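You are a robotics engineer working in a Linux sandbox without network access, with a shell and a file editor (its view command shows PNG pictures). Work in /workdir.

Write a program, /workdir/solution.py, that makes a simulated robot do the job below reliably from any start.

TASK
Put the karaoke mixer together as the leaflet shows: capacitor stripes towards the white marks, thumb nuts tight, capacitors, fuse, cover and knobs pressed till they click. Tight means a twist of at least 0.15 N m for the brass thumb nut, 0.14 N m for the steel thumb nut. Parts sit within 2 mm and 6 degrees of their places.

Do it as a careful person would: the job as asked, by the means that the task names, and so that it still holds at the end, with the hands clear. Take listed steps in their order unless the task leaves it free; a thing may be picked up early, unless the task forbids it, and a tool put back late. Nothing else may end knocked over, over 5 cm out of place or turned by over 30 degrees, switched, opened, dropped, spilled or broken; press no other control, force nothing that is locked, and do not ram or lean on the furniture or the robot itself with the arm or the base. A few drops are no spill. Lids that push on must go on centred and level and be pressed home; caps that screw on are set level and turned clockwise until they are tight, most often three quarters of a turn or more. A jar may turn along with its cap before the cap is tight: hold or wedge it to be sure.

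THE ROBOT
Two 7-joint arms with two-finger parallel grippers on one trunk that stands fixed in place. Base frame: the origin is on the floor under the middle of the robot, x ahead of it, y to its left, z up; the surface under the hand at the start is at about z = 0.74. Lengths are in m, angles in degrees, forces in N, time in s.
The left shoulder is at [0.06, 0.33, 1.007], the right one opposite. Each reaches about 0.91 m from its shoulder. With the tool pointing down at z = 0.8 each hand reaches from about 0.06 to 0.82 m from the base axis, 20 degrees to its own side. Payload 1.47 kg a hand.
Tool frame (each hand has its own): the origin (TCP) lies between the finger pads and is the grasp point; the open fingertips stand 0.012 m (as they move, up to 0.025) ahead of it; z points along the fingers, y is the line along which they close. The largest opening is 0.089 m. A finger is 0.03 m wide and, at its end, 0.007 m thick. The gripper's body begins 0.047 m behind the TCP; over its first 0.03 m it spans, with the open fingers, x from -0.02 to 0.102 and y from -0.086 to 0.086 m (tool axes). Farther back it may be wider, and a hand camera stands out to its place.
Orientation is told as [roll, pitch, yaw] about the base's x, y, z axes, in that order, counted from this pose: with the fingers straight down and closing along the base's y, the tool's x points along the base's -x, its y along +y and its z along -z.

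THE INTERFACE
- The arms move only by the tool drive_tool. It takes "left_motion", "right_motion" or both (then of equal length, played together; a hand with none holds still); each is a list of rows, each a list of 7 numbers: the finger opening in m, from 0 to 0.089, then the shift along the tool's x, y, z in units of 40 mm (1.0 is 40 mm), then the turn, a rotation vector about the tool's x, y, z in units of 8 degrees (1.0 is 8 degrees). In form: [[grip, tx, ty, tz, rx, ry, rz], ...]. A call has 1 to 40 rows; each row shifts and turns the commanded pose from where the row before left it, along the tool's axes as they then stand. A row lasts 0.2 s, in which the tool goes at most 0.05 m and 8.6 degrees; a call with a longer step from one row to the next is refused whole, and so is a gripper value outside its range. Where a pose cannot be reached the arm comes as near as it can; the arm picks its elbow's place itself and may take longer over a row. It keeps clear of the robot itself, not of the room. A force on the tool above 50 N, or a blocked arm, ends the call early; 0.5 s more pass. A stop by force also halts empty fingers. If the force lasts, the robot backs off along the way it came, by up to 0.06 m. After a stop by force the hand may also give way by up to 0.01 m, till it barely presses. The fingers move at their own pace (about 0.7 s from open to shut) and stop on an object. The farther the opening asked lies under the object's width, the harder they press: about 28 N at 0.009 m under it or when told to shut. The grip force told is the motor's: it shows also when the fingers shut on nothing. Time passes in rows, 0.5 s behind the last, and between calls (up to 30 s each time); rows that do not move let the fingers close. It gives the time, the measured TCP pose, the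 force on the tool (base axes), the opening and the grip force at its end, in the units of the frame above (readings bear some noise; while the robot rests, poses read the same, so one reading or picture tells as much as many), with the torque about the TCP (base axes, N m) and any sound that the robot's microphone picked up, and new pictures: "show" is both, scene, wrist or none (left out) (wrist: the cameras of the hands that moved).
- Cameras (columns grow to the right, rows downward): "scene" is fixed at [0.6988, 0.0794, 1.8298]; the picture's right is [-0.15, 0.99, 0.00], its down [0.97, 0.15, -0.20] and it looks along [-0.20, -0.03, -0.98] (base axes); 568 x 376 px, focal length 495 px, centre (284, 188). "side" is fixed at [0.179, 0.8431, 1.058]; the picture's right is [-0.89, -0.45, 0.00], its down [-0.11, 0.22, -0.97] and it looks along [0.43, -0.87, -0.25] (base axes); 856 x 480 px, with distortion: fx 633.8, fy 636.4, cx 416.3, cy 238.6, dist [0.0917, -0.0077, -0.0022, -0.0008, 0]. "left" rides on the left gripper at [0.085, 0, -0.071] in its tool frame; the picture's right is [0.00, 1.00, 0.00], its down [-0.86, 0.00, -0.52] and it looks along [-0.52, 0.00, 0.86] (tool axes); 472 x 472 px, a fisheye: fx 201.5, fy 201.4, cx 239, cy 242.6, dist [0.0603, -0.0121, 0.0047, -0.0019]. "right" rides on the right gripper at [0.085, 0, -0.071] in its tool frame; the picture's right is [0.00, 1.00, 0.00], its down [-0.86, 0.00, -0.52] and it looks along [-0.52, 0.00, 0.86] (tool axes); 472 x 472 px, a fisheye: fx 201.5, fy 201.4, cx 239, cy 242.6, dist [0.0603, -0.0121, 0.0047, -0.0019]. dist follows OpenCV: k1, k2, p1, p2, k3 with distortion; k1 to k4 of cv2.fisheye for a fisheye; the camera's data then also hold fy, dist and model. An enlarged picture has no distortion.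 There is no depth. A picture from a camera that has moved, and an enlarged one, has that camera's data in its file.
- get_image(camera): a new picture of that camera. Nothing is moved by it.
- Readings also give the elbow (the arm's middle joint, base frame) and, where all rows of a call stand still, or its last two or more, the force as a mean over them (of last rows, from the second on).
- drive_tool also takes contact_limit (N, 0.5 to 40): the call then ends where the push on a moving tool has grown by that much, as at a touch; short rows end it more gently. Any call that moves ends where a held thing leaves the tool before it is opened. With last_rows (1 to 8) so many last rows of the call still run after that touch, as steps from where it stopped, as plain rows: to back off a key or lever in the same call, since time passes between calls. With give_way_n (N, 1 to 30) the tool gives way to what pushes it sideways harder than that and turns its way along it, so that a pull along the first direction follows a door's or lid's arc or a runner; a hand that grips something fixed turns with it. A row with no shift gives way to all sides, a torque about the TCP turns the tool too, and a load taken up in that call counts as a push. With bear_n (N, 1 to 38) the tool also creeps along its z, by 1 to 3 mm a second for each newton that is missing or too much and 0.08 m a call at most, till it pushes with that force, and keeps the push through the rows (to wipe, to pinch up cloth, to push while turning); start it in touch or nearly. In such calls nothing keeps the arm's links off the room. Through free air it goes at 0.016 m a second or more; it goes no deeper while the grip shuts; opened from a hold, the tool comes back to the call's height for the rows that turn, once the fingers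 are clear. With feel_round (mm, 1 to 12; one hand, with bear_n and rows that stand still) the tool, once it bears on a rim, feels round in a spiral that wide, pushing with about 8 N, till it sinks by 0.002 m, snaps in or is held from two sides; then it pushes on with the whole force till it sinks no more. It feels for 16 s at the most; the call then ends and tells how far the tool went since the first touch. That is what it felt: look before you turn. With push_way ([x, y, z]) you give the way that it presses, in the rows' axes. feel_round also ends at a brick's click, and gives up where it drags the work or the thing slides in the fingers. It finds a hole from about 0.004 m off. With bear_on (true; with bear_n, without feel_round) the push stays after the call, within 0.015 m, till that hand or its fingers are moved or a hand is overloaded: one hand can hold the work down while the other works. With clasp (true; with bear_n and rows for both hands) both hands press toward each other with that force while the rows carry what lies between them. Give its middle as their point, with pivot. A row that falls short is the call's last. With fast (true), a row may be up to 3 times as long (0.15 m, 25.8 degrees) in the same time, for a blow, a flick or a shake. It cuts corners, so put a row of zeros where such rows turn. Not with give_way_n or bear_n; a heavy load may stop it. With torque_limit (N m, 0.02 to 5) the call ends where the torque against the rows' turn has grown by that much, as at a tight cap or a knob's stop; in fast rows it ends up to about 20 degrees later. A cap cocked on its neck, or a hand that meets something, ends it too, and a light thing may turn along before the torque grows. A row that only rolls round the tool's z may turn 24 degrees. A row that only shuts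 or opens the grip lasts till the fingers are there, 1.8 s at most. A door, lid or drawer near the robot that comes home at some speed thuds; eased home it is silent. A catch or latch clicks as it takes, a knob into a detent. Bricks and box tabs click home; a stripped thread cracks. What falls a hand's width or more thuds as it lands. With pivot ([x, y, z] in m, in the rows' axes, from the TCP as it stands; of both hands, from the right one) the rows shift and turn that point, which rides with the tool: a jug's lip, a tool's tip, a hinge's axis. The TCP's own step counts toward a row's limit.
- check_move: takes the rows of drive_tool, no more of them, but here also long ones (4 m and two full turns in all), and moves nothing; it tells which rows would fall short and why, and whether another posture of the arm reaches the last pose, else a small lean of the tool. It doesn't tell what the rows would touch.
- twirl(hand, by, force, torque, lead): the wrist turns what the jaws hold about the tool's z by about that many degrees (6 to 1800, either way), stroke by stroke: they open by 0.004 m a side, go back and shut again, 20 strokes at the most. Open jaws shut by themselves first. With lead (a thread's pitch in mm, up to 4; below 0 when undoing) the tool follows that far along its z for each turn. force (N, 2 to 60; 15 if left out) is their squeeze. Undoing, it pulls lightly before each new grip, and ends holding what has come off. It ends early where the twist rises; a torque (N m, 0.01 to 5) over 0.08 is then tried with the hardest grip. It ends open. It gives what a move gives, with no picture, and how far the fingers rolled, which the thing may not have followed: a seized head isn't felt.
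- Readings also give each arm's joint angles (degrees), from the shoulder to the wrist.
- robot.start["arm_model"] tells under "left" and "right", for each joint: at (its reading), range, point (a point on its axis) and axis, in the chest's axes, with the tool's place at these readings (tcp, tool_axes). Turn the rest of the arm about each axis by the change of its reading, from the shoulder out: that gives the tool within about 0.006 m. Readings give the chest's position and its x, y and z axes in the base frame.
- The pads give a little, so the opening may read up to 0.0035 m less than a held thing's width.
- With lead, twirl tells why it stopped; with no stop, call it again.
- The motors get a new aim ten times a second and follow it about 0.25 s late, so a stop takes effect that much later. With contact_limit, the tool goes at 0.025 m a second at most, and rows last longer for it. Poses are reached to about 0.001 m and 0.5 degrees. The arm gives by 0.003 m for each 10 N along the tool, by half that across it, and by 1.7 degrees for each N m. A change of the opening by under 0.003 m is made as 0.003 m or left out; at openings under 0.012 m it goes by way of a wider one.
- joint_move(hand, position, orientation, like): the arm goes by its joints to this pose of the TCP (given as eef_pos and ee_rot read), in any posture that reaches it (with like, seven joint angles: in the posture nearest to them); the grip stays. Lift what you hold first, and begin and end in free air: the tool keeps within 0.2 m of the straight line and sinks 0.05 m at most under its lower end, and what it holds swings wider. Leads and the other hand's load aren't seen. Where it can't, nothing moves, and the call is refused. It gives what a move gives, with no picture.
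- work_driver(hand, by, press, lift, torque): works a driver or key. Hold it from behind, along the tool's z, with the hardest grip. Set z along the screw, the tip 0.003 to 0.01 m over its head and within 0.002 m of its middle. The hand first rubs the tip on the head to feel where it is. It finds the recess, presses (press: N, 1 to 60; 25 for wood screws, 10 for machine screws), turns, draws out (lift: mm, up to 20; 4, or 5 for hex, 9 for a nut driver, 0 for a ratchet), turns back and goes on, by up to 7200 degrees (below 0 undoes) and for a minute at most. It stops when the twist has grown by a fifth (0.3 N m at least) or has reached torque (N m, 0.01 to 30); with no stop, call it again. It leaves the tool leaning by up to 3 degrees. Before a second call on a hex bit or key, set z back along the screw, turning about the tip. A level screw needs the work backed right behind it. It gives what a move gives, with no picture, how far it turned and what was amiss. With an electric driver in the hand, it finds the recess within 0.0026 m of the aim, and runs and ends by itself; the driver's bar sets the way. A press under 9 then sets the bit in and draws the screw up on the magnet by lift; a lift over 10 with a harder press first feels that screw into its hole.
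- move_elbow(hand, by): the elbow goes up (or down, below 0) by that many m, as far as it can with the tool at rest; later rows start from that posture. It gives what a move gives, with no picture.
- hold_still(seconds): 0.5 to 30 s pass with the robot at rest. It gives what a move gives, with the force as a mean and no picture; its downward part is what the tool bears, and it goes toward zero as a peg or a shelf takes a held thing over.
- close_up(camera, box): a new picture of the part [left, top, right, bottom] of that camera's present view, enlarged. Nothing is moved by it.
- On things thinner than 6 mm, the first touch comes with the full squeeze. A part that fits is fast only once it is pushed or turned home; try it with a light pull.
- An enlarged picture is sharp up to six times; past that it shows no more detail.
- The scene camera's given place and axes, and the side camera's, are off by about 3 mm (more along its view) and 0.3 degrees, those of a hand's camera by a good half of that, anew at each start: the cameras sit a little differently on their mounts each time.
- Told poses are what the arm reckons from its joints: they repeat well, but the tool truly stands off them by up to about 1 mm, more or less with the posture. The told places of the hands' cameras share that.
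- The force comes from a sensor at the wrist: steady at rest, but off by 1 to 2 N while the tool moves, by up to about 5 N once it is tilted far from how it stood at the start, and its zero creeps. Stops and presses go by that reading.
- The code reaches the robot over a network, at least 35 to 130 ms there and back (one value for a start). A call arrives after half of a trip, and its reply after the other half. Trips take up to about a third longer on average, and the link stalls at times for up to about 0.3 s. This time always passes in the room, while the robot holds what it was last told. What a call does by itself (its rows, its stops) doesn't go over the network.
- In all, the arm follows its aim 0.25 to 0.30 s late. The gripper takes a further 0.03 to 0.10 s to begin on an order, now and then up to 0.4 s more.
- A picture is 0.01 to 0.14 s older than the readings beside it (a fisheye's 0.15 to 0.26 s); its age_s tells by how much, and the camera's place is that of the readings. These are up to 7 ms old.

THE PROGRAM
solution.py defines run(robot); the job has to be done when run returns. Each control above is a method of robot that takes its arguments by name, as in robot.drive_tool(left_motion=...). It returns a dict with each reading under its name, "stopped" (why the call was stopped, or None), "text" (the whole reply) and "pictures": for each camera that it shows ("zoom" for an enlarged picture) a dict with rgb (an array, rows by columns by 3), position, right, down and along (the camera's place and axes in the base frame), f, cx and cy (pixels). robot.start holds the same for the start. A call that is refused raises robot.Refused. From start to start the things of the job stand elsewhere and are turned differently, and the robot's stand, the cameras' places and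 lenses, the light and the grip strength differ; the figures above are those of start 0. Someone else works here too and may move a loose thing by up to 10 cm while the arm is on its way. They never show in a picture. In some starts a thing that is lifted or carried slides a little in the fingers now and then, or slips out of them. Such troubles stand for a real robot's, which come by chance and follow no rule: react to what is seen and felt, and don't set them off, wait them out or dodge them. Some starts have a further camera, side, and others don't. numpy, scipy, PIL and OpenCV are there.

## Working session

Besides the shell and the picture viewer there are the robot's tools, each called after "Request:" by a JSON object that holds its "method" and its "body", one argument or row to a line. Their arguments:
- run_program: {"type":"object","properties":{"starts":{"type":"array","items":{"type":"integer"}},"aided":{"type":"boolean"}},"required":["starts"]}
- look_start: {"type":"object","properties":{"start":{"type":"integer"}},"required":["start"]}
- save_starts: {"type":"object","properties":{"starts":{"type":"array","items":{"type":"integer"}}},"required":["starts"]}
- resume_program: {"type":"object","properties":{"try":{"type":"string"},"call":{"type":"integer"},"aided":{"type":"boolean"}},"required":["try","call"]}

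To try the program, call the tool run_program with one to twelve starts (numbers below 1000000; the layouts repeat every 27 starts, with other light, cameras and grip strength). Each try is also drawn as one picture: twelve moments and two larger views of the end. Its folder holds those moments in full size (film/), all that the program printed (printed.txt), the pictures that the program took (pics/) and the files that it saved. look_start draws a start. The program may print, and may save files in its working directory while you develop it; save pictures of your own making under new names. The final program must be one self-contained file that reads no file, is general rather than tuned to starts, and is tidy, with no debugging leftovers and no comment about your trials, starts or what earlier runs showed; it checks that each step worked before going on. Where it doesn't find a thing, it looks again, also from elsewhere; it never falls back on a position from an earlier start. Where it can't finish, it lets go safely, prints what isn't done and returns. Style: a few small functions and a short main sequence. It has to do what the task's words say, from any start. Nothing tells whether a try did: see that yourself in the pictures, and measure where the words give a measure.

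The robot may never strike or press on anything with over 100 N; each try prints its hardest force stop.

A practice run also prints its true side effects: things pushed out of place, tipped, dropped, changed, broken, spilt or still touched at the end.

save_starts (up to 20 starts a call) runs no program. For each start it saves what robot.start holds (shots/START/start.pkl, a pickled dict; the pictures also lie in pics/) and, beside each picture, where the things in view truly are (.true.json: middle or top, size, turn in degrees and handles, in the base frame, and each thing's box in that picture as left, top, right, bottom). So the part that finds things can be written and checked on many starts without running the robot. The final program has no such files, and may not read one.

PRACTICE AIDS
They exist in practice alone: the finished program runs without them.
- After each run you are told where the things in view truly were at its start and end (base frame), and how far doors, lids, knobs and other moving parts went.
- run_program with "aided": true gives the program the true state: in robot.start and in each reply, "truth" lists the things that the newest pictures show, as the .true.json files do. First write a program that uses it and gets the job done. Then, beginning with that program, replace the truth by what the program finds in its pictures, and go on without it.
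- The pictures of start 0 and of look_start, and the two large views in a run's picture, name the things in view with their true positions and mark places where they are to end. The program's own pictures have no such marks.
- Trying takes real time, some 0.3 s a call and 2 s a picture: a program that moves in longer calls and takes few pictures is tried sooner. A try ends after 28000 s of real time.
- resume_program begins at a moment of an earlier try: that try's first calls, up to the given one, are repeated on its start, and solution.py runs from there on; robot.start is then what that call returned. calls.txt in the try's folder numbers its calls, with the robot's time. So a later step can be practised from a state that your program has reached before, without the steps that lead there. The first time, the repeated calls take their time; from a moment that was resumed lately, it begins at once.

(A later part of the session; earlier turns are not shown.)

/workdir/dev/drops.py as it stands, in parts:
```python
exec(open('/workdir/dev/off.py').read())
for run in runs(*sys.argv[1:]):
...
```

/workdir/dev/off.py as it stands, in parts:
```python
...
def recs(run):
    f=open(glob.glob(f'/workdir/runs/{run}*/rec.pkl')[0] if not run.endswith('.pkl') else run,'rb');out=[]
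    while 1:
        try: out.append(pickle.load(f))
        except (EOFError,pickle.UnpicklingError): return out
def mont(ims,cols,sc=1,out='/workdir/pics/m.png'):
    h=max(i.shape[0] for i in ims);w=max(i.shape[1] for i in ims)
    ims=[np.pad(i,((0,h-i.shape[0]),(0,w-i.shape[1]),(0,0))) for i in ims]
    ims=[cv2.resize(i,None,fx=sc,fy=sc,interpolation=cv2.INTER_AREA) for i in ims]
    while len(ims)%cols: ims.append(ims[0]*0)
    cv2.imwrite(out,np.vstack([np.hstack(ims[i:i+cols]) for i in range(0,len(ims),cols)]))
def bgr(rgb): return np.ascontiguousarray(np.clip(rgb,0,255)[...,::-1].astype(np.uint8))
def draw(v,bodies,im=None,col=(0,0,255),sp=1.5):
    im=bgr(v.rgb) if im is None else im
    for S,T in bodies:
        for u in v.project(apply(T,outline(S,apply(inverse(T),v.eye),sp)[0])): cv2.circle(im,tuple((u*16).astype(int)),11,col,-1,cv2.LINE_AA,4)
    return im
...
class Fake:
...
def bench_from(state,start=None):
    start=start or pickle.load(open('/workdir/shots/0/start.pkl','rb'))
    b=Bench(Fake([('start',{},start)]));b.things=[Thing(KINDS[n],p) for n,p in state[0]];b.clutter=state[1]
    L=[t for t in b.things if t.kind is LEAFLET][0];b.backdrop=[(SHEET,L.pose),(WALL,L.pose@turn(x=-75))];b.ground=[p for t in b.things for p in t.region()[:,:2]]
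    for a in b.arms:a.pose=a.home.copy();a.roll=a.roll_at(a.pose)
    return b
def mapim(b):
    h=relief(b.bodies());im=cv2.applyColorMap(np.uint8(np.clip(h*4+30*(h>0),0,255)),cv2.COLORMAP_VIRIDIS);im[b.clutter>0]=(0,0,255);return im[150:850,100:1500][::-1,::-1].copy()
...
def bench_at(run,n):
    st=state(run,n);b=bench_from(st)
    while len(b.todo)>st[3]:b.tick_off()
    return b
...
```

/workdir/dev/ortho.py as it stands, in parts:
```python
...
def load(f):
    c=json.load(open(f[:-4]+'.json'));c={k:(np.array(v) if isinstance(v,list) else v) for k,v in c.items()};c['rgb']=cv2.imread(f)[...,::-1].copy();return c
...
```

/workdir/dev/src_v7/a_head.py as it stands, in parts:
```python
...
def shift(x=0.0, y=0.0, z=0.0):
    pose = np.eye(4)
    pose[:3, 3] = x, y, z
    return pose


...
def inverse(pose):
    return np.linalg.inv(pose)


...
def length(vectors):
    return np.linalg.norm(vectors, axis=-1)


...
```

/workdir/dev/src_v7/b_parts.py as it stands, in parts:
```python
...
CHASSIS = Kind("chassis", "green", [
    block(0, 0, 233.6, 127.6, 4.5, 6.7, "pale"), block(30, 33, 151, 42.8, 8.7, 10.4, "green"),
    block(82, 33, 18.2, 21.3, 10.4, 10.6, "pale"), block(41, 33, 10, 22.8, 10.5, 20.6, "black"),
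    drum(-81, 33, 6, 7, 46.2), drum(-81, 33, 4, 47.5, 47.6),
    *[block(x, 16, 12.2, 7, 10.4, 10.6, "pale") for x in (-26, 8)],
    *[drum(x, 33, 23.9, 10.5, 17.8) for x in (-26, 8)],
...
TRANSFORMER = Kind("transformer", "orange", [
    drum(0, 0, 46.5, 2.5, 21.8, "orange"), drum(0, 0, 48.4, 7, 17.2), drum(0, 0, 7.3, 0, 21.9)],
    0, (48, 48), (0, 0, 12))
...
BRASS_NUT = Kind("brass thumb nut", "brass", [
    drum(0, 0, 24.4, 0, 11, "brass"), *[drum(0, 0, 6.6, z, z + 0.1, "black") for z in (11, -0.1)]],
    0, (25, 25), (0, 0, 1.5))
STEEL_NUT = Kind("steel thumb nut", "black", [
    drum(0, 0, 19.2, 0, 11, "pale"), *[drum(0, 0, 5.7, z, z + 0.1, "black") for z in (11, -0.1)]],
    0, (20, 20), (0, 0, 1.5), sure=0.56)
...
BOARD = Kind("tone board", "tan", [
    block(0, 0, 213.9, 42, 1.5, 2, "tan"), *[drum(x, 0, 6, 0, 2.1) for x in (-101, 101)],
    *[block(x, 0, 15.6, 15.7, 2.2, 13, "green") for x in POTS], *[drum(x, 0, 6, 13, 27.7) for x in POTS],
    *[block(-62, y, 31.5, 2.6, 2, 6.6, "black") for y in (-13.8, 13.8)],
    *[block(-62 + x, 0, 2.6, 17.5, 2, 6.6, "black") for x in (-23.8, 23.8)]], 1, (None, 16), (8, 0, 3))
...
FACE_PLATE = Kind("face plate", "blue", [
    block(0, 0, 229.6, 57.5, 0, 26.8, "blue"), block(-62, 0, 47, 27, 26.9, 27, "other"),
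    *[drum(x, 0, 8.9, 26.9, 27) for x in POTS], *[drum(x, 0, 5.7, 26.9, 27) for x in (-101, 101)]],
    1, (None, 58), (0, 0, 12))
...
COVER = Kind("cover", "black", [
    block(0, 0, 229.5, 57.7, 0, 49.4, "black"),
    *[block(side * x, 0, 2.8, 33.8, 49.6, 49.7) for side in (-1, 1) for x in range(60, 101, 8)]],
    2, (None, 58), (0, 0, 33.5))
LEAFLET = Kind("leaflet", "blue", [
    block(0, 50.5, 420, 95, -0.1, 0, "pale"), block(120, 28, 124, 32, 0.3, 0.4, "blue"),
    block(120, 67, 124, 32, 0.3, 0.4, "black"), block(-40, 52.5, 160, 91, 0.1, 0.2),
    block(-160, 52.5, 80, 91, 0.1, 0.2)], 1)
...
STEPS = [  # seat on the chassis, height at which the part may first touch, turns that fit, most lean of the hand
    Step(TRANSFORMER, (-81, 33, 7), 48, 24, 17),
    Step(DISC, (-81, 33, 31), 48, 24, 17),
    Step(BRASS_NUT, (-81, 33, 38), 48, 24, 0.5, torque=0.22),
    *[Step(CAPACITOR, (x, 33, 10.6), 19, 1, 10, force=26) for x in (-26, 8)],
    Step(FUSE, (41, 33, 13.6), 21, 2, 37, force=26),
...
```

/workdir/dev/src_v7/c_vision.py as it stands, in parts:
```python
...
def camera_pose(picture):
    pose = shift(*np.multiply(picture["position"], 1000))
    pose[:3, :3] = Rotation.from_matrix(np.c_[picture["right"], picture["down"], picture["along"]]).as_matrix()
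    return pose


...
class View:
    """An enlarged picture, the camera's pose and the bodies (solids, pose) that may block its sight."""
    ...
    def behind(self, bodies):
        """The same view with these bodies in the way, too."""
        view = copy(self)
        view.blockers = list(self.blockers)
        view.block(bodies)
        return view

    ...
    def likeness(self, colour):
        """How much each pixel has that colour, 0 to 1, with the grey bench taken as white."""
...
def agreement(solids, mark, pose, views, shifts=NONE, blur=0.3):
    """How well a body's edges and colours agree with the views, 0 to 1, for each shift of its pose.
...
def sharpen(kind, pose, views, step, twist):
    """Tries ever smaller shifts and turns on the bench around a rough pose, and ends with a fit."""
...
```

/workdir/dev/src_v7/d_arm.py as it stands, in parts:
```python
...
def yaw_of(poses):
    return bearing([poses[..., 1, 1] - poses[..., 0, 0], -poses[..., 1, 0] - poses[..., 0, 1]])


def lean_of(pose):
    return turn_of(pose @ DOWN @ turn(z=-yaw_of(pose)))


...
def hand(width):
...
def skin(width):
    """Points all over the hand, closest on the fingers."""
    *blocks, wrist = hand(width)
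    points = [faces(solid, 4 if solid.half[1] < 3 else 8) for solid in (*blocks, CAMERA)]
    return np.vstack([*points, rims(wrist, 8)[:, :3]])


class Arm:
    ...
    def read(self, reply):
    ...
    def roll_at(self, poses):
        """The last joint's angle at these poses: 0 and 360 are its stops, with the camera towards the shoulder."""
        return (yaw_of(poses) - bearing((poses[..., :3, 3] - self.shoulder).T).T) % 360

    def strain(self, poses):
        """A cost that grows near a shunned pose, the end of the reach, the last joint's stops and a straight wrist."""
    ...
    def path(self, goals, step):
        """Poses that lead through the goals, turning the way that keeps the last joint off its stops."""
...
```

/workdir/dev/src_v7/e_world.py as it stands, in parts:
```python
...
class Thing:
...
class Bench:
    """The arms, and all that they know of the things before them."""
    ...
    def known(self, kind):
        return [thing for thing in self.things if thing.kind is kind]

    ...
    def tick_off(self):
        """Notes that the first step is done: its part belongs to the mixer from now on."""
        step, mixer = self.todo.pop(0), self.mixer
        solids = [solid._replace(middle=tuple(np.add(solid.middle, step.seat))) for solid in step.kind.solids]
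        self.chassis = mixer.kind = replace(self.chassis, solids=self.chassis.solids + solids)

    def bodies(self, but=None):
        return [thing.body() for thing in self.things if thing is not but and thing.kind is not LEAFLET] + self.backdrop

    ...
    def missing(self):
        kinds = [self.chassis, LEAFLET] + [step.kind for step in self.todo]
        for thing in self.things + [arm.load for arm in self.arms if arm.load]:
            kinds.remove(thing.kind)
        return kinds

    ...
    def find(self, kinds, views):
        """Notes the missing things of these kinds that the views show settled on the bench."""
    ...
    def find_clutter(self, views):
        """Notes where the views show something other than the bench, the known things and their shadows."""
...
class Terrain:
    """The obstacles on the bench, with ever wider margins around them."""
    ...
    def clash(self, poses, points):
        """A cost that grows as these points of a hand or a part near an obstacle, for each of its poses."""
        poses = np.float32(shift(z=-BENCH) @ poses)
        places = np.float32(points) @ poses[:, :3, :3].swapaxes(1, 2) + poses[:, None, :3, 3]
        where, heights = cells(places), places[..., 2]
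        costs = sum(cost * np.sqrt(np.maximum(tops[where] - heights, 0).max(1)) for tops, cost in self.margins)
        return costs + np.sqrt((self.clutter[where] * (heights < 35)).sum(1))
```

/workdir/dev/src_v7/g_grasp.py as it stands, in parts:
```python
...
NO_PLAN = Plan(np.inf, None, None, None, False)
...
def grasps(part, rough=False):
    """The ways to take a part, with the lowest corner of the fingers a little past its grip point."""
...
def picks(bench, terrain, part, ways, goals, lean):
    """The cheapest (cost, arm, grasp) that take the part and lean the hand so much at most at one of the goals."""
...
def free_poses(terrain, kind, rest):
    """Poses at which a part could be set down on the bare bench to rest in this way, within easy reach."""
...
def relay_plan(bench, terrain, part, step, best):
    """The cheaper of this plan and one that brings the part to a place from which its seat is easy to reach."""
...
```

```bash
cd /workdir && cat > dev/fin.py <<'X'
exec(open('/workdir/dev/off.py').read())
import json
def fpic(run,n):
    d=glob.glob(f'/workdir/runs/{run}*')[0];p=json.load(open(f'{d}/pics/{n:03d}_zoom.json'));p['rgb']=cv2.imread(f'{d}/pics/{n:03d}_zoom.png')[...,::-1];return p
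def fnums(run): return [int(os.path.basename(f).split('_')[0]) for f in sorted(glob.glob(f'/workdir/runs/{run}*/pics/*_zoom.png'))]
def fview(run,n):
    p=fpic(run,n);C=camera_pose(p);M=inverse(np.array(MOUNT0));return View(p,C,[(hand(88.8),C@M)])
_s=pickle.load(open('/workdir/shots/0/start.pkl','rb'));MOUNT0=Arm(Fake([('start',{},_s)]),'left').mount
def fbench(): 
    b=Bench(Fake([('start',{},_s)]))
    for a in b.arms:a.pose=a.home.copy();a.roll=a.roll_at(a.pose)
    return b
def fim(run,n):
    im=bgr(fpic(run,n)['rgb']);cv2.putText(im,f'{n}',(2,16),0,.6,(0,255,255),1);return im
def fsurvey(bench,views):
    views=[v.behind(bench.bodies()) for v in views]
    bench.find([bench.chassis], views)
    if bench.things and not bench.backdrop:
        bench.find([FACE_PLATE, COVER], views)
        bench.find([LEAFLET], views)
    if bench.backdrop:
        bench.find([FACE_PLATE, COVER, BOARD, TRANSFORMER], views)
        bench.find(set(bench.missing()) - {STEEL_NUT}, views)
        bench.find([STEEL_NUT], views)
        bench.find_clutter(views)
    return views
X
cat > /tmp/a.py <<'X'
exec(open('/workdir/dev/fin.py').read())
run='031_start237';N=fnums(run);print(N)
VERBOSE=1
b=fbench();vs=fsurvey(b,[fview(run,n) for n in N[8:20]]);print([k.name for k in b.missing()])
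mont([fim(run,n) for n in N[8:44]],9,.45)
X
python3 /tmp/a.py; cat runs/031_start237/printed.txt; sed -n 60,220p runs/031_start237/calls.txt | awk '{printf "%s:%s:%s ",$1,$2,substr($4,1,2)}'
```

```text
[2, 3, 6, 7, 10, 11, 16, 17, 22, 23, 26, 27, 31, 32, 37, 38, 41, 42, 46, 47, 51, 52, 62, 63, 71, 77, 82, 83, 91, 92, 96, 102, 107, 108, 116, 117, 121, 124, 128, 131, 132, 135, 136, 140, 141, 145, 146, 150, 151, 154, 155, 160, 161, 164, 165, 168, 169, 175, 176, 179, 180, 184, 185, 189, 190, 193, 194, 198, 199, 203, 204, 207, 208, 212, 213, 216, 219, 222, 226, 229, 232, 238, 241, 244]
found chassis 0.7 [ 685.98 -136.42  740.  ] -91 True
found face plate 0.69 [804.15 -12.22 740.  ] -88 True
found cover 0.67 [ 811.43 -260.87  740.  ] 90 True
found leaflet 0.6 [ 863.54 -120.64  740.  ] -90 True
found transformer 0.72 [709.11  66.78 740.  ] 0 True
found tone board 0.7 [585.68 170.29 740.  ] -93 True
found black knob 0.79 [ 635.26 -290.72  740.  ] 0 True
found black knob 0.79 [ 715.41 -294.81  740.  ] 0 True
found black knob 0.79 [ 565.54 -355.96  740.  ] 0 True
found radio module 0.77 [ 580.28 -140.95  740.  ] -66 True
found brass thumb nut 0.74 [908.94 163.91 740.  ] 0 True
found fuse 0.73 [ 739.39 -406.75  742.75] 20 True
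found silver knob 0.72 [ 689.71 -485.87  740.  ] 0 True
found capacitor 0.68 [ 876.36 -385.14  740.  ] 72 True
found heat sink 0.67 [ 707.18 -357.02  740.  ] 1 True
found clamp disc 0.62 [728.08 232.8  740.  ] 0 True
found capacitor 0.59 [ 634.34 -355.29  740.  ] -165 True
found steel thumb nut 0.65 [736.01 295.59 740.  ] 0 True
found steel thumb nut 0.64 [756.09 140.11 740.  ] 0 True
[]
Cannot go on: no brass thumb nut is to be seen
Not done: brass thumb nut, capacitor, capacitor, fuse, heat sink, tone board, radio module, face plate, steel thumb nut, steel thumb nut, silver knob, black knob, black knob, black knob, cover
60:97.8:cl 61:99.8:dr 62:101.1:dr 63:102.2:dr 64:103.3:ho 65:103.5:cl 66:105.3:dr 67:108.5:dr 68:109.7:ho 69:109.8:cl 70:109.9:cl 71:111.6:dr 72:115.6:dr 73:117.1:dr 74:118.6:dr 75:119.7:dr 76:120.8:ho 77:120.9:cl 78:121.1:cl 79:124.2:dr 80:125.4:ho 81:125.5:cl 82:127.7:dr 83:128.9:dr 84:130.0:dr 85:131.2:ho 86:131.3:cl 87:133.2:dr 88:137.6:dr 89:138.7:ho 90:138.9:cl 91:139.0:cl 92:140.7:dr 93:143.0:dr 94:144.0:dr 95:145.3:dr 96:146.4:dr 97:147.5:ho 98:147.6:cl 99:147.8:cl 100:155.1:dr 101:156.2:ho 102:156.3:cl 103:161.2:dr 104:162.4:ho 105:162.5:cl 106:167.2:dr 107:168.3:ho 108:168.4:cl 109:171.0:dr 110:172.2:ho 111:172.3:cl 112:172.4:cl 113:174.4:dr 114:175.5:ho 115:175.7:cl 116:175.8:cl 117:179.1:dr 118:180.2:ho 119:180.3:cl 120:180.4:cl 121:183.4:dr 122:186.5:dr 123:187.6:ho 124:187.7:cl 125:187.8:cl 126:190.7:dr 127:191.9:ho 128:192.0:cl 129:192.1:cl 130:194.3:dr 131:195.4:ho 132:195.6:cl 133:195.7:cl 134:198.9:dr 135:201.5:dr 136:202.6:ho 137:202.7:cl 138:202.8:cl 139:204.8:dr 140:205.9:ho 141:206.1:cl 142:206.2:cl 143:208.2:dr 144:209.3:ho 145:209.4:cl 146:209.6:cl 147:212.2:dr 148:213.4:mo 149:215.9:dr 150:217.1:ho 151:217.2:cl 152:217.3:cl 153:219.3:dr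 154:220.4:ho 155:220.6:cl 156:220.7:cl 157:222.7:dr 158:223.8:ho 159:224.0:cl 160:224.1:cl 161:227.5:dr 162:230.1:dr 163:231.2:ho 164:231.3:cl 165:231.4:cl 166:233.4:dr 167:234.5:ho 168:234.6:cl 169:234.8:cl 170:236.7:dr 171:237.9:ho 172:238.0:cl 173:238.1:cl 174:240.7:dr 175:243.3:dr 176:244.4:ho 177:244.5:cl 178:244.7:cl 179:246.6:dr 180:247.8:ho 181:247.9:cl 182:248.0:cl 183:250.0:dr 184:251.1:ho 185:251.2:cl 186:251.4:cl 187:254.1:dr 188:255.2:ho 189:255.4:cl 190:257.9:dr 191:259.1:ho 192:259.2:cl 193:261.5:dr 194:262.6:ho 195:262.8:cl 196:272.2:dr 197:273.3:ho 198:273.4:cl 199:276.4:dr 200:277.5:ho 201:277.6:cl 202:280.6:dr 203:281.8:ho 204:281.9:cl 205:289.2:dr 206:290.4:mo 207:293.6:dr 208:294.7:ho 209:294.9:cl 210:298.6:dr 211:299.8:ho 212:299.9:cl 213:302.1:dr 214:303.2:ho 215:303.3:cl 216:311.9:dr 217:314.4:dr 
```

View /workdir/pics/m.png

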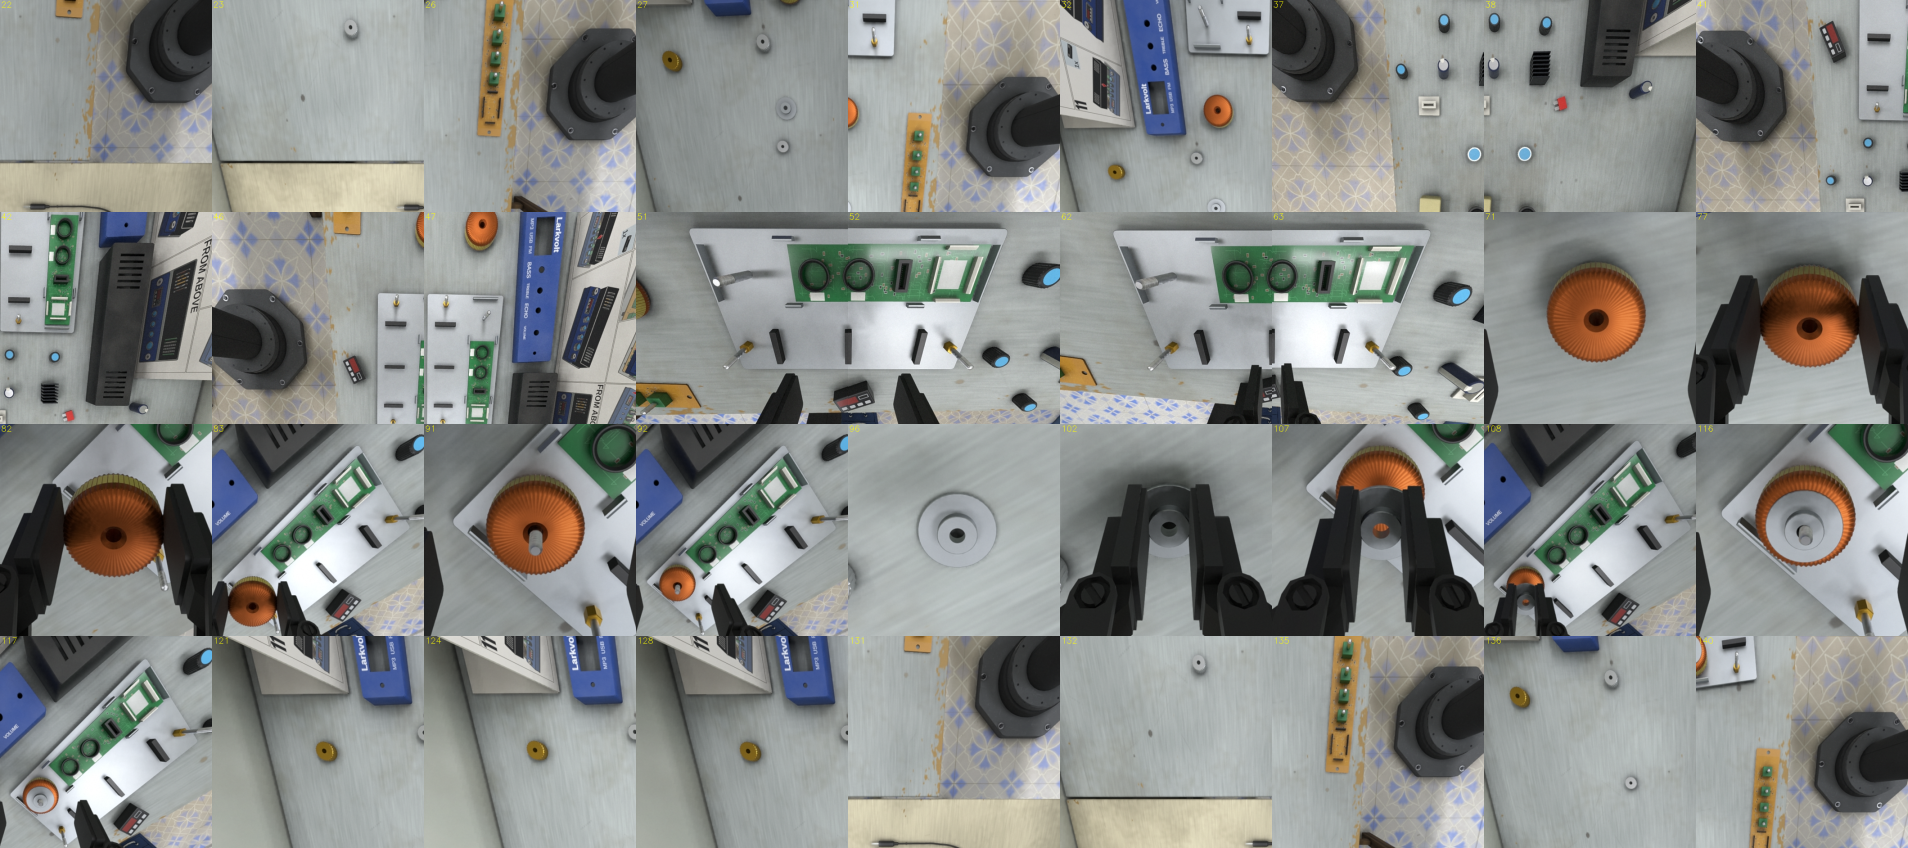

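```bash
cd /workdir && grep -n 'plan\|=====' runs/032_start237/log.txt | head -12; cat >> /tmp/a.py <<'X'
VERBOSE=0
pickle.dump(([(t.kind.name,t.pose) for t in b.things],b.clutter),open('/tmp/b237.pkl','wb'))
def test(b):
    part=b.known(BRASS_NUT)[0];T=Terrain(b,part);step=STEPS[2]
    for dx in (0,2,4,-2):
        p=Thing(BRASS_NUT,shift(dx)@part.pose)
        goals=free_poses(T,BRASS_NUT,np.eye(4));P=picks(b,T,p,list(grasps(p,True)),goals,65)
        for c,a,g in P[:3]:
            k=(p.pose@g.approach)[None];print(dx,round(c,1),a.name,'strain',a.strain(k).round(1),'clash',T.clash(k,skin(g.opening)).round(1),lean_of(k[0]),yaw_of(k[0]).round())
        print(relay_plan(b,T,p,step,NO_PLAN).cost)
test(b)
b2=bench_at('032_start237',100);print(b2.known(BRASS_NUT)[0].pose[:3,3]);test(b2)
mont([mapim(b),mapim(b2)],1,.7)
X
python3 /tmp/a.py | tail -36
```

```text
33:[54 85] ===== transformer 
34:[54 85] plan left 8.1 direct yaw 165 141 lean [ -3.9 -14.5] 57
40:[60 98] plan left 7.1 direct yaw 165 141 lean [ -3.9 -14.5] 57
50:[78 120] ===== clamp disc 
51:[78 120] plan left 9.7 direct yaw 150 141 lean [ -7.5 -13. ] 27
53:[81 125] plan left 9.5 direct yaw 150 141 lean [ -7.5 -13. ] 27
63:[99 148] ===== brass thumb nut 
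64:[99 148] plan left 99.6 (array([625.,  35., 740.]), 1) yaw 135 75 lean [-45.3 -45.3] 34
66:[102 154] plan left 85.5 (array([625.,  35., 740.]), 1) yaw 135 75 lean [-45.3 -45.3] 34
70:[110 173] plan right 6.4 direct yaw -45 -159 lean [0. 0.] 34
74:[115 183] plan right 6.3 direct yaw -45 -159 lean [0. 0.] 34
81:[131 206] ===== brass thumb nut 
found steel thumb nut 0.65 [736.01 295.59 740.  ] 0 True
found steel thumb nut 0.64 [756.09 140.11 740.  ] 0 True
[]
0 73.3 left strain [72.3] clash [0.] [-45.25 -45.25   0.  ] 135.0
0 80.3 left strain [72.3] clash [0.] [-45.25 -45.25   0.  ] 135.0
0 81.5 left strain [80.5] clash [0.] [-24.   -41.57  -0.  ] 150.0
178.76180224922683
2 83.8 left strain [82.8] clash [0.] [-28.  -48.5   0. ] 150.0
2 87.3 left strain [86.3] clash [0.] [-45.25 -45.25   0.  ] 135.0
2 90.8 left strain [82.8] clash [0.] [-28.  -48.5   0. ] 150.0
187.5944777144403
4 97.7 left strain [96.7] clash [0.] [-28.  -48.5   0. ] 150.0
4 104.7 left strain [96.7] clash [0.] [-28.  -48.5   0. ] 150.0
4 183.4 left strain [81.8] clash [100.6] [ 16.56 -61.82   0.  ] -165.0
inf
-2 59.2 left strain [58.2] clash [0.] [-45.25 -45.25   0.  ] 135.0
-2 66.2 left strain [58.2] clash [0.] [-45.25 -45.25   0.  ] 135.0
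-2 67.5 left strain [66.5] clash [0.] [-24.   -41.57  -0.  ] 150.0
164.71458751180478
[906.99 165.61 740.  ]
0 58.7 left strain [57.7] clash [0.] [-45.25 -45.25  -0.  ] 135.0
0 65.5 left strain [64.5] clash [0.] [-24.   -41.57  -0.  ] 150.0
0 65.7 left strain [57.7] clash [0.] [-45.25 -45.25  -0.  ] 135.0
101.76536537629582
2 72.8 left strain [71.8] clash [0.] [-45.25 -45.25  -0.  ] 135.0
2 79.5 left strain [78.5] clash [0.] [-24.   -41.57  -0.  ] 150.0
2 79.8 left strain [71.8] clash [0.] [-45.25 -45.25  -0.  ] 135.0
115.81569995758893
4 82.4 left strain [81.4] clash [0.] [-28.  -48.5  -0. ] 150.0
4 86.8 left strain [85.8] clash [0.] [-45.25 -45.25  -0.  ] 135.0
4 89.4 left strain [81.4] clash [0.] [-28.  -48.5  -0. ] 150.0
122.44307917770837
-2 44.7 left strain [43.7] clash [0.] [-45.25 -45.25  -0.  ] 135.0
-2 51.5 left strain [50.5] clash [0.] [-24.   -41.57  -0.  ] 150.0
-2 51.7 left strain [43.7] clash [0.] [-45.25 -45.25  -0.  ] 135.0
87.71735933387474
```

View /workdir/pics/m.png

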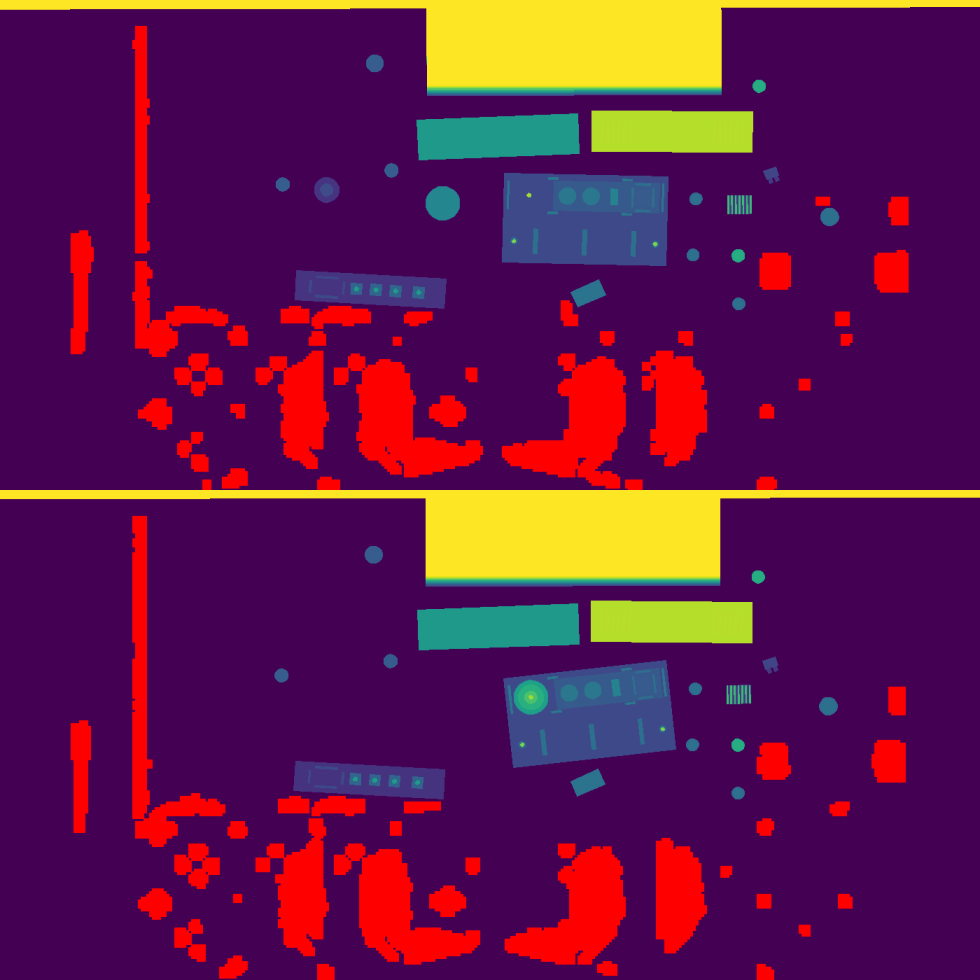

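```bash
cd /workdir && cat > /tmp/b.py <<'X'
exec(open('/workdir/dev/fin.py').read())
out=[]
for d in sorted(glob.glob('shots/*'),key=lambda d:int(d.split('/')[1])):
    s=pickle.load(open(d+'/start.pkl','rb'));arms=[Arm(Fake([('start',{},s)]),n) for n in('left','right')]
    T={}
    for f in glob.glob(d+'/pics/*.true.json'):
        j=json.load(open(f));j=j if isinstance(j,list) else j.get('things',j)
        for t in j:T[t['name'],tuple(t['centre'])]=t
    L=sorted((min(length(np.multiply(t['centre'],1e3)[:2]-a.shoulder[:2]) for a in arms).round(),t['name']) for t in T.values() if any(t['name'].endswith(k) for k in KINDS if k not in('leaflet',)))
    print(d,L[-2:],arms[0].shoulder.round())
X
python3 /tmp/b.py | sed 's/np.float64//g' | head -30
cat > /tmp/c.py <<'X'
exec(open('/workdir/dev/fin.py').read())
run='031_start231';N=fnums(run);print(N[-130:])
i=[k for k,n in enumerate(N) if n>545][0]
mont([fim(run,n) for n in N[i:i+40]],10,.4)
X
python3 /tmp/c.py;  sed -n 470,700p runs/031_start231/calls.txt | awk '{printf "%s:%s:%s ",$1,$2,substr($4,1,2)}' | cut -c1-1800
```

```text
shots/0 [((673.0), 'clamp disc'), ((684.0), 'brass thumb nut')] [  60.  330. 1007.]
shots/1 [((740.0), 'brass thumb nut'), ((747.0), 'blue face plate')] [  60.  330. 1007.]
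shots/2 [((731.0), 'blue face plate'), ((818.0), 'steel thumb nut')] [  60.  330. 1007.]
shots/3 [((743.0), 'clamp disc'), ((781.0), 'steel thumb nut')] [  60.  330. 1007.]
shots/4 [((747.0), 'blue face plate'), ((795.0), 'ring transformer')] [  60.  330. 1007.]
shots/5 [((605.0), 'blue face plate'), ((684.0), 'steel thumb nut')] [  60.  330. 1007.]
shots/6 [((734.0), 'blue face plate'), ((778.0), 'clamp disc')] [  60.  330. 1007.]
shots/7 [((663.0), 'blue face plate'), ((687.0), 'clamp disc')] [  60.  330. 1007.]
shots/8 [((747.0), 'steel thumb nut'), ((751.0), 'clamp disc')] [  60.  330. 1007.]
shots/9 [((771.0), 'clamp disc'), ((779.0), 'blue face plate')] [  60.  330. 1007.]
shots/10 [((733.0), 'brass thumb nut'), ((803.0), 'steel thumb nut')] [  60.  330. 1007.]
shots/11 [((726.0), 'steel thumb nut'), ((737.0), 'clamp disc')] [  60.  330. 1007.]
shots/12 [((728.0), 'brown tone board'), ((765.0), 'blue face plate')] [  60.  330. 1007.]
shots/13 [((636.0), 'blue face plate'), ((692.0), 'ring transformer')] [  60.  330. 1007.]
shots/14 [((786.0), 'brass thumb nut'), ((855.0), 'steel thumb nut')] [  60.  330. 1007.]
shots/15 [((659.0), 'ring transformer'), ((736.0), 'clamp disc')] [  60.  330. 1007.]
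shots/16 [((674.0), 'clamp disc'), ((720.0), 'blue face plate')] [  60.  330. 1007.]
shots/17 [((654.0), 'blue face plate'), ((658.0), 'red fuse')] [  60.  330. 1007.]
shots/18 [((700.0), 'blue face plate'), ((786.0), 'red fuse')] [  60.  330. 1007.]
shots/19 [((710.0), 'black knob'), ((727.0), 'ring transformer')] [  60.  330. 1007.]
shots/20 [((687.0), 'clamp disc'), ((715.0), 'black heat sink')] [  60.  330. 1007.]
shots/21 [((817.0), 'blue capacitor'), ((861.0), 'brass thumb nut')] [  60.  330. 1007.]
shots/22 [((794.0), 'black heat sink'), ((812.0), 'ring transformer')] [  60.  330. 1007.]
shots/23 [((733.0), 'radio module'), ((747.0), 'brass thumb nut')] [  60.  330. 1007.]
shots/24 [((691.0), 'ring transformer'), ((739.0), 'steel thumb nut')] [  60.  330. 1007.]
shots/25 [((716.0), 'radio module'), ((740.0), 'ring transformer')] [  60.  330. 1007.]
shots/26 [((718.0), 'blue face plate'), ((814.0), 'ring transformer')] [  60.  330. 1007.]
[424, 429, 433, 434, 443, 444, 448, 453, 457, 458, 467, 468, 471, 476, 480, 481, 490, 491, 495, 500, 504, 505, 514, 515, 518, 519, 522, 523, 526, 527, 532, 533, 538, 539, 542, 543, 547, 548, 551, 552, 564, 565, 568, 569, 572, 573, 576, 577, 581, 582, 585, 586, 589, 590, 593, 594, 598, 599, 602, 603, 606, 607, 611, 612, 616, 617, 620, 621, 624, 625, 628, 629, 632, 633, 636, 637, 641, 642, 645, 646, 649, 650, 654, 655, 658, 659, 663, 664, 668, 669, 672, 673, 676, 677, 681, 682, 685, 686, 689, 690, 695, 696, 699, 700, 703, 704, 710, 711, 714, 715, 718, 719, 724, 725, 728, 729, 732, 733, 738, 739, 742, 743, 746, 747, 753, 754, 757, 758, 761, 762]
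470:1088.8:ho 471:1088.9:cl 472:1088.9:cl 473:1091.5:dr 474:1092.6:ho 475:1092.7:cl 476:1092.7:cl 477:1095.1:dr 478:1096.2:ho 479:1096.2:cl 480:1096.3:cl 481:1099.6:dr 482:1100.8:ho 483:1100.9:cl 484:1101.0:cl 485:1102.6:dr 486:1104.1:dr 487:1105.5:dr 488:1106.6:ho 489:1106.7:cl 490:1106.8:cl 491:1108.7:dr 492:1110.4:dr 493:1113.2:dr 494:1114.3:ho 495:1114.4:cl 496:1114.5:cl 497:1116.9:dr 498:1118.0:ho 499:1118.1:cl 500:1118.2:cl 501:1120.5:dr 502:1121.5:ho 503:1121.6:cl 504:1121.7:cl 505:1143.6:dr 506:1144.7:ho 507:1144.8:cl 508:1144.8:cl 509:1148.4:dr 510:1150.1:dr 511:1151.3:dr 512:1153.0:dr 513:1154.0:dr 514:1158.7:dr 515:1162.5:dr 516:1163.5:dr 517:1164.7:dr 518:1166.2:dr 519:1167.3:ho 520:1167.3:cl 521:1167.4:cl 522:1171.0:dr 523:1172.1:ho 524:1172.1:cl 525:1172.2:cl 526:1174.9:dr 527:1176.0:ho 528:1176.0:cl 529:1176.1:cl 530:1178.2:dr 531:1179.3:ho 532:1179.4:cl 533:1179.4:cl 534:1195.9:dr 535:1196.9:ho 536:1197.0:cl 537:1197.1:cl 538:1200.7:dr 539:1201.8:ho 540:1201.8:cl 541:1201.9:cl 542:1204.4:dr 543:1205.5:ho 544:1205.6:cl 545:1205.7:cl 546:1207.7:dr 547:1208.8:ho 548:1208.9:cl 549:1209.0:cl 550:1223.2:dr 551:1225.8:dr 552:1226.9:ho 553:1227.0:cl 554:1227.0:cl 555:1229.8:dr 556:1230.9:ho 557:1231.0:cl 558:1231.0:cl 559:1233.2:dr 560:1234.3:ho 561:1234.4:cl 562:1234.4:cl 563:1237.1:dr 564:1239.9:dr 565:1241.0:ho 566:1241.0:cl 567:1241.1:cl 568:1243.1:dr 569:1244.2:ho 570:1244.3:cl 571:1244.4:cl 572:1246.4:dr 573:1247.5:ho 574:1247.8:cl 575:1247.9:cl 576:1258.8:dr 577:1259.8:ho 578:1259.9:cl 579:1260.0:cl 580:1263.5:dr 581:1264.6:ho 582:1264.7:cl 583:1264.8:cl 584:1267.4:dr 585:1268.5:ho 586:1268.6:cl 587:1268.7:cl 588:1271.0:dr 589:1272.0:ho 590:1272.1:cl 591:1272.2:cl 592:1286.5:dr 593:1289.4:dr 594:1290.5:ho 595:1290.5:cl 596:1290.6:cl 597:1293.4:dr 598:1294
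```

View /workdir/pics/m.png

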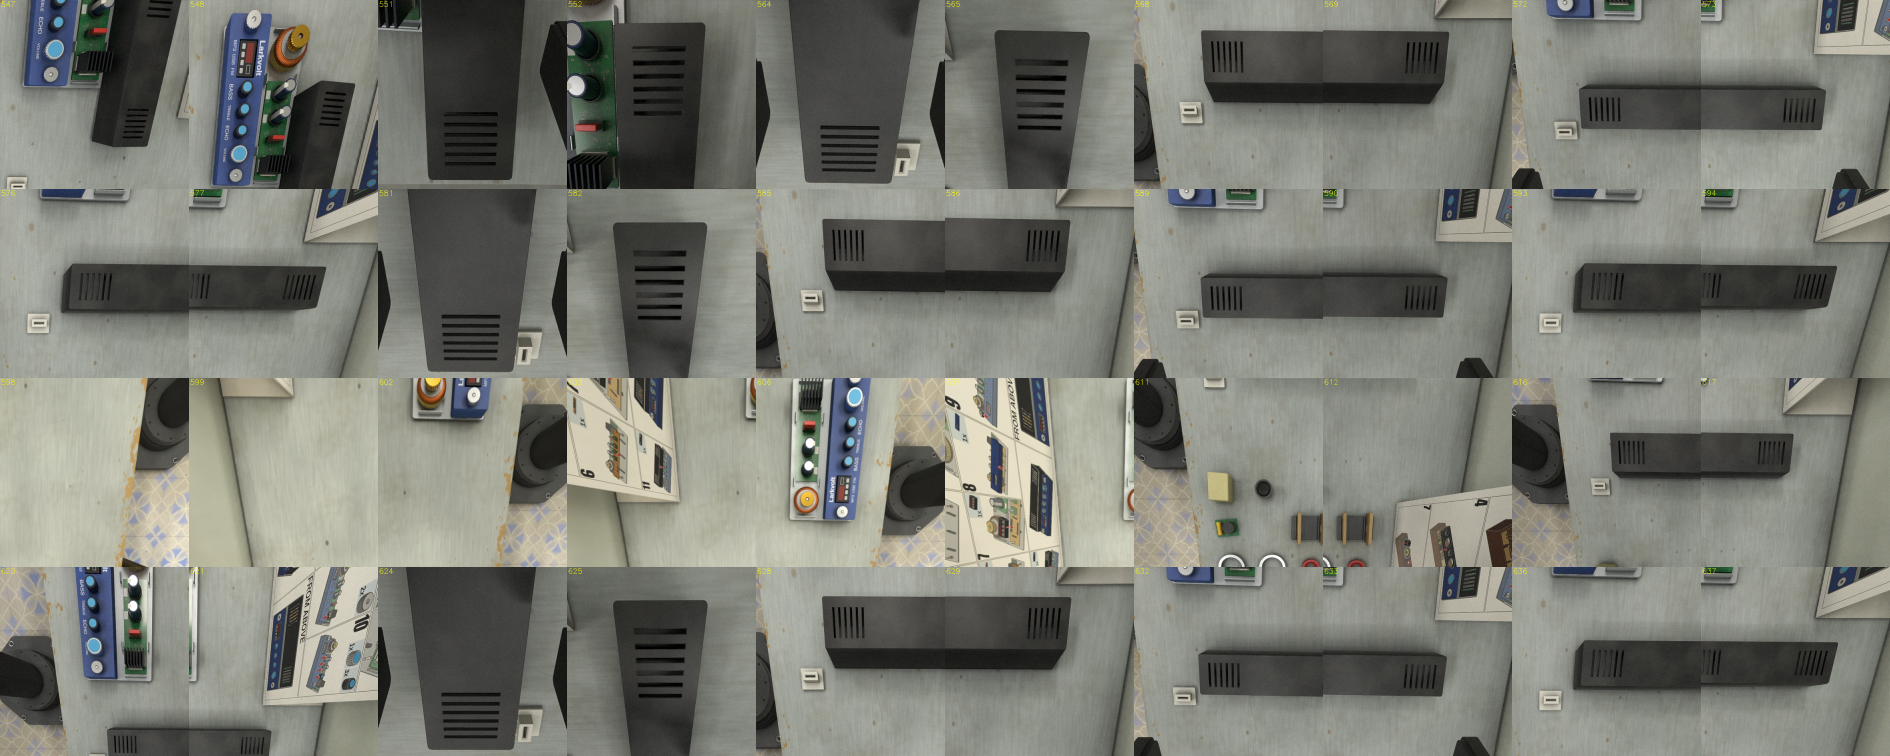

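```bash
cd /workdir && cat > /tmp/c.py <<'X'
exec(open('/workdir/dev/fin.py').read())
run='031_start231';N=fnums(run)
VERBOSE=1
b=fbench();vs=fsurvey(b,[fview(run,n) for n in N[8:20]]);print([k.name for k in b.missing()])
b.things=[t for t in b.things if t.kind in(CHASSIS,LEAFLET)]
while len(b.todo)>1:b.tick_off()
b.find([COVER],[fview(run,n).behind(b.bodies()) for n in (568,569,572,573,576,577)])
c=b.known(COVER)[0];ims=[]
for n in(564,581,624):
    vs=[fview(run,k).behind(b.bodies(c)) for k in(n,n+1)]
    s,p=sharpen(COVER,c.pose,vs,3,5);print(n,s,(p-c.pose)[:3,3],agreement(COVER.solids,'black',p,vs),agreement(COVER.solids,None,p,vs))
    for v in vs: ims+=[draw(v,[(COVER.solids,p)]),cv2.cvtColor(np.uint8(v.likeness('black')*255),cv2.COLOR_GRAY2BGR)]
mont(ims+[fim(run,n) for n in (514,515,518,519,522,523,526,527,532,533,538,539)],8,.5)
X
python3 /tmp/c.py | tail -5; grep -h 'inspect cover' runs/02[5-9]*/log.txt runs/03*/log.txt | awk '{print $5}' | sort -n | tr '\n' ' '
```

```text
[]
found cover 0.66 [ 661.95 -209.49  740.  ] 0 True
564 0.6163006210693293 [ 2.05 -2.78  0.  ] [0.62] [0.39]
581 0.5826868976249104 [-0.19 -2.5   0.  ] [0.58] [0.31]
624 0.5975877629260964 [ 1.67 -2.56 -0.  ] [0.6] [0.33]
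0.43 0.44 0.46 0.51 0.55 0.57 0.58 0.58 0.58 0.59 0.59 0.59 0.59 0.61 0.61 0.61 0.61 0.62 0.62 0.63 0.63 0.65 0.65 0.65 0.65 0.65 0.66 0.66 0.66 0.66 0.67 0.68 0.68 0.68 0.69 0.69 0.7 0.7 0.71 0.75 0.75 0.76 0.79 
```

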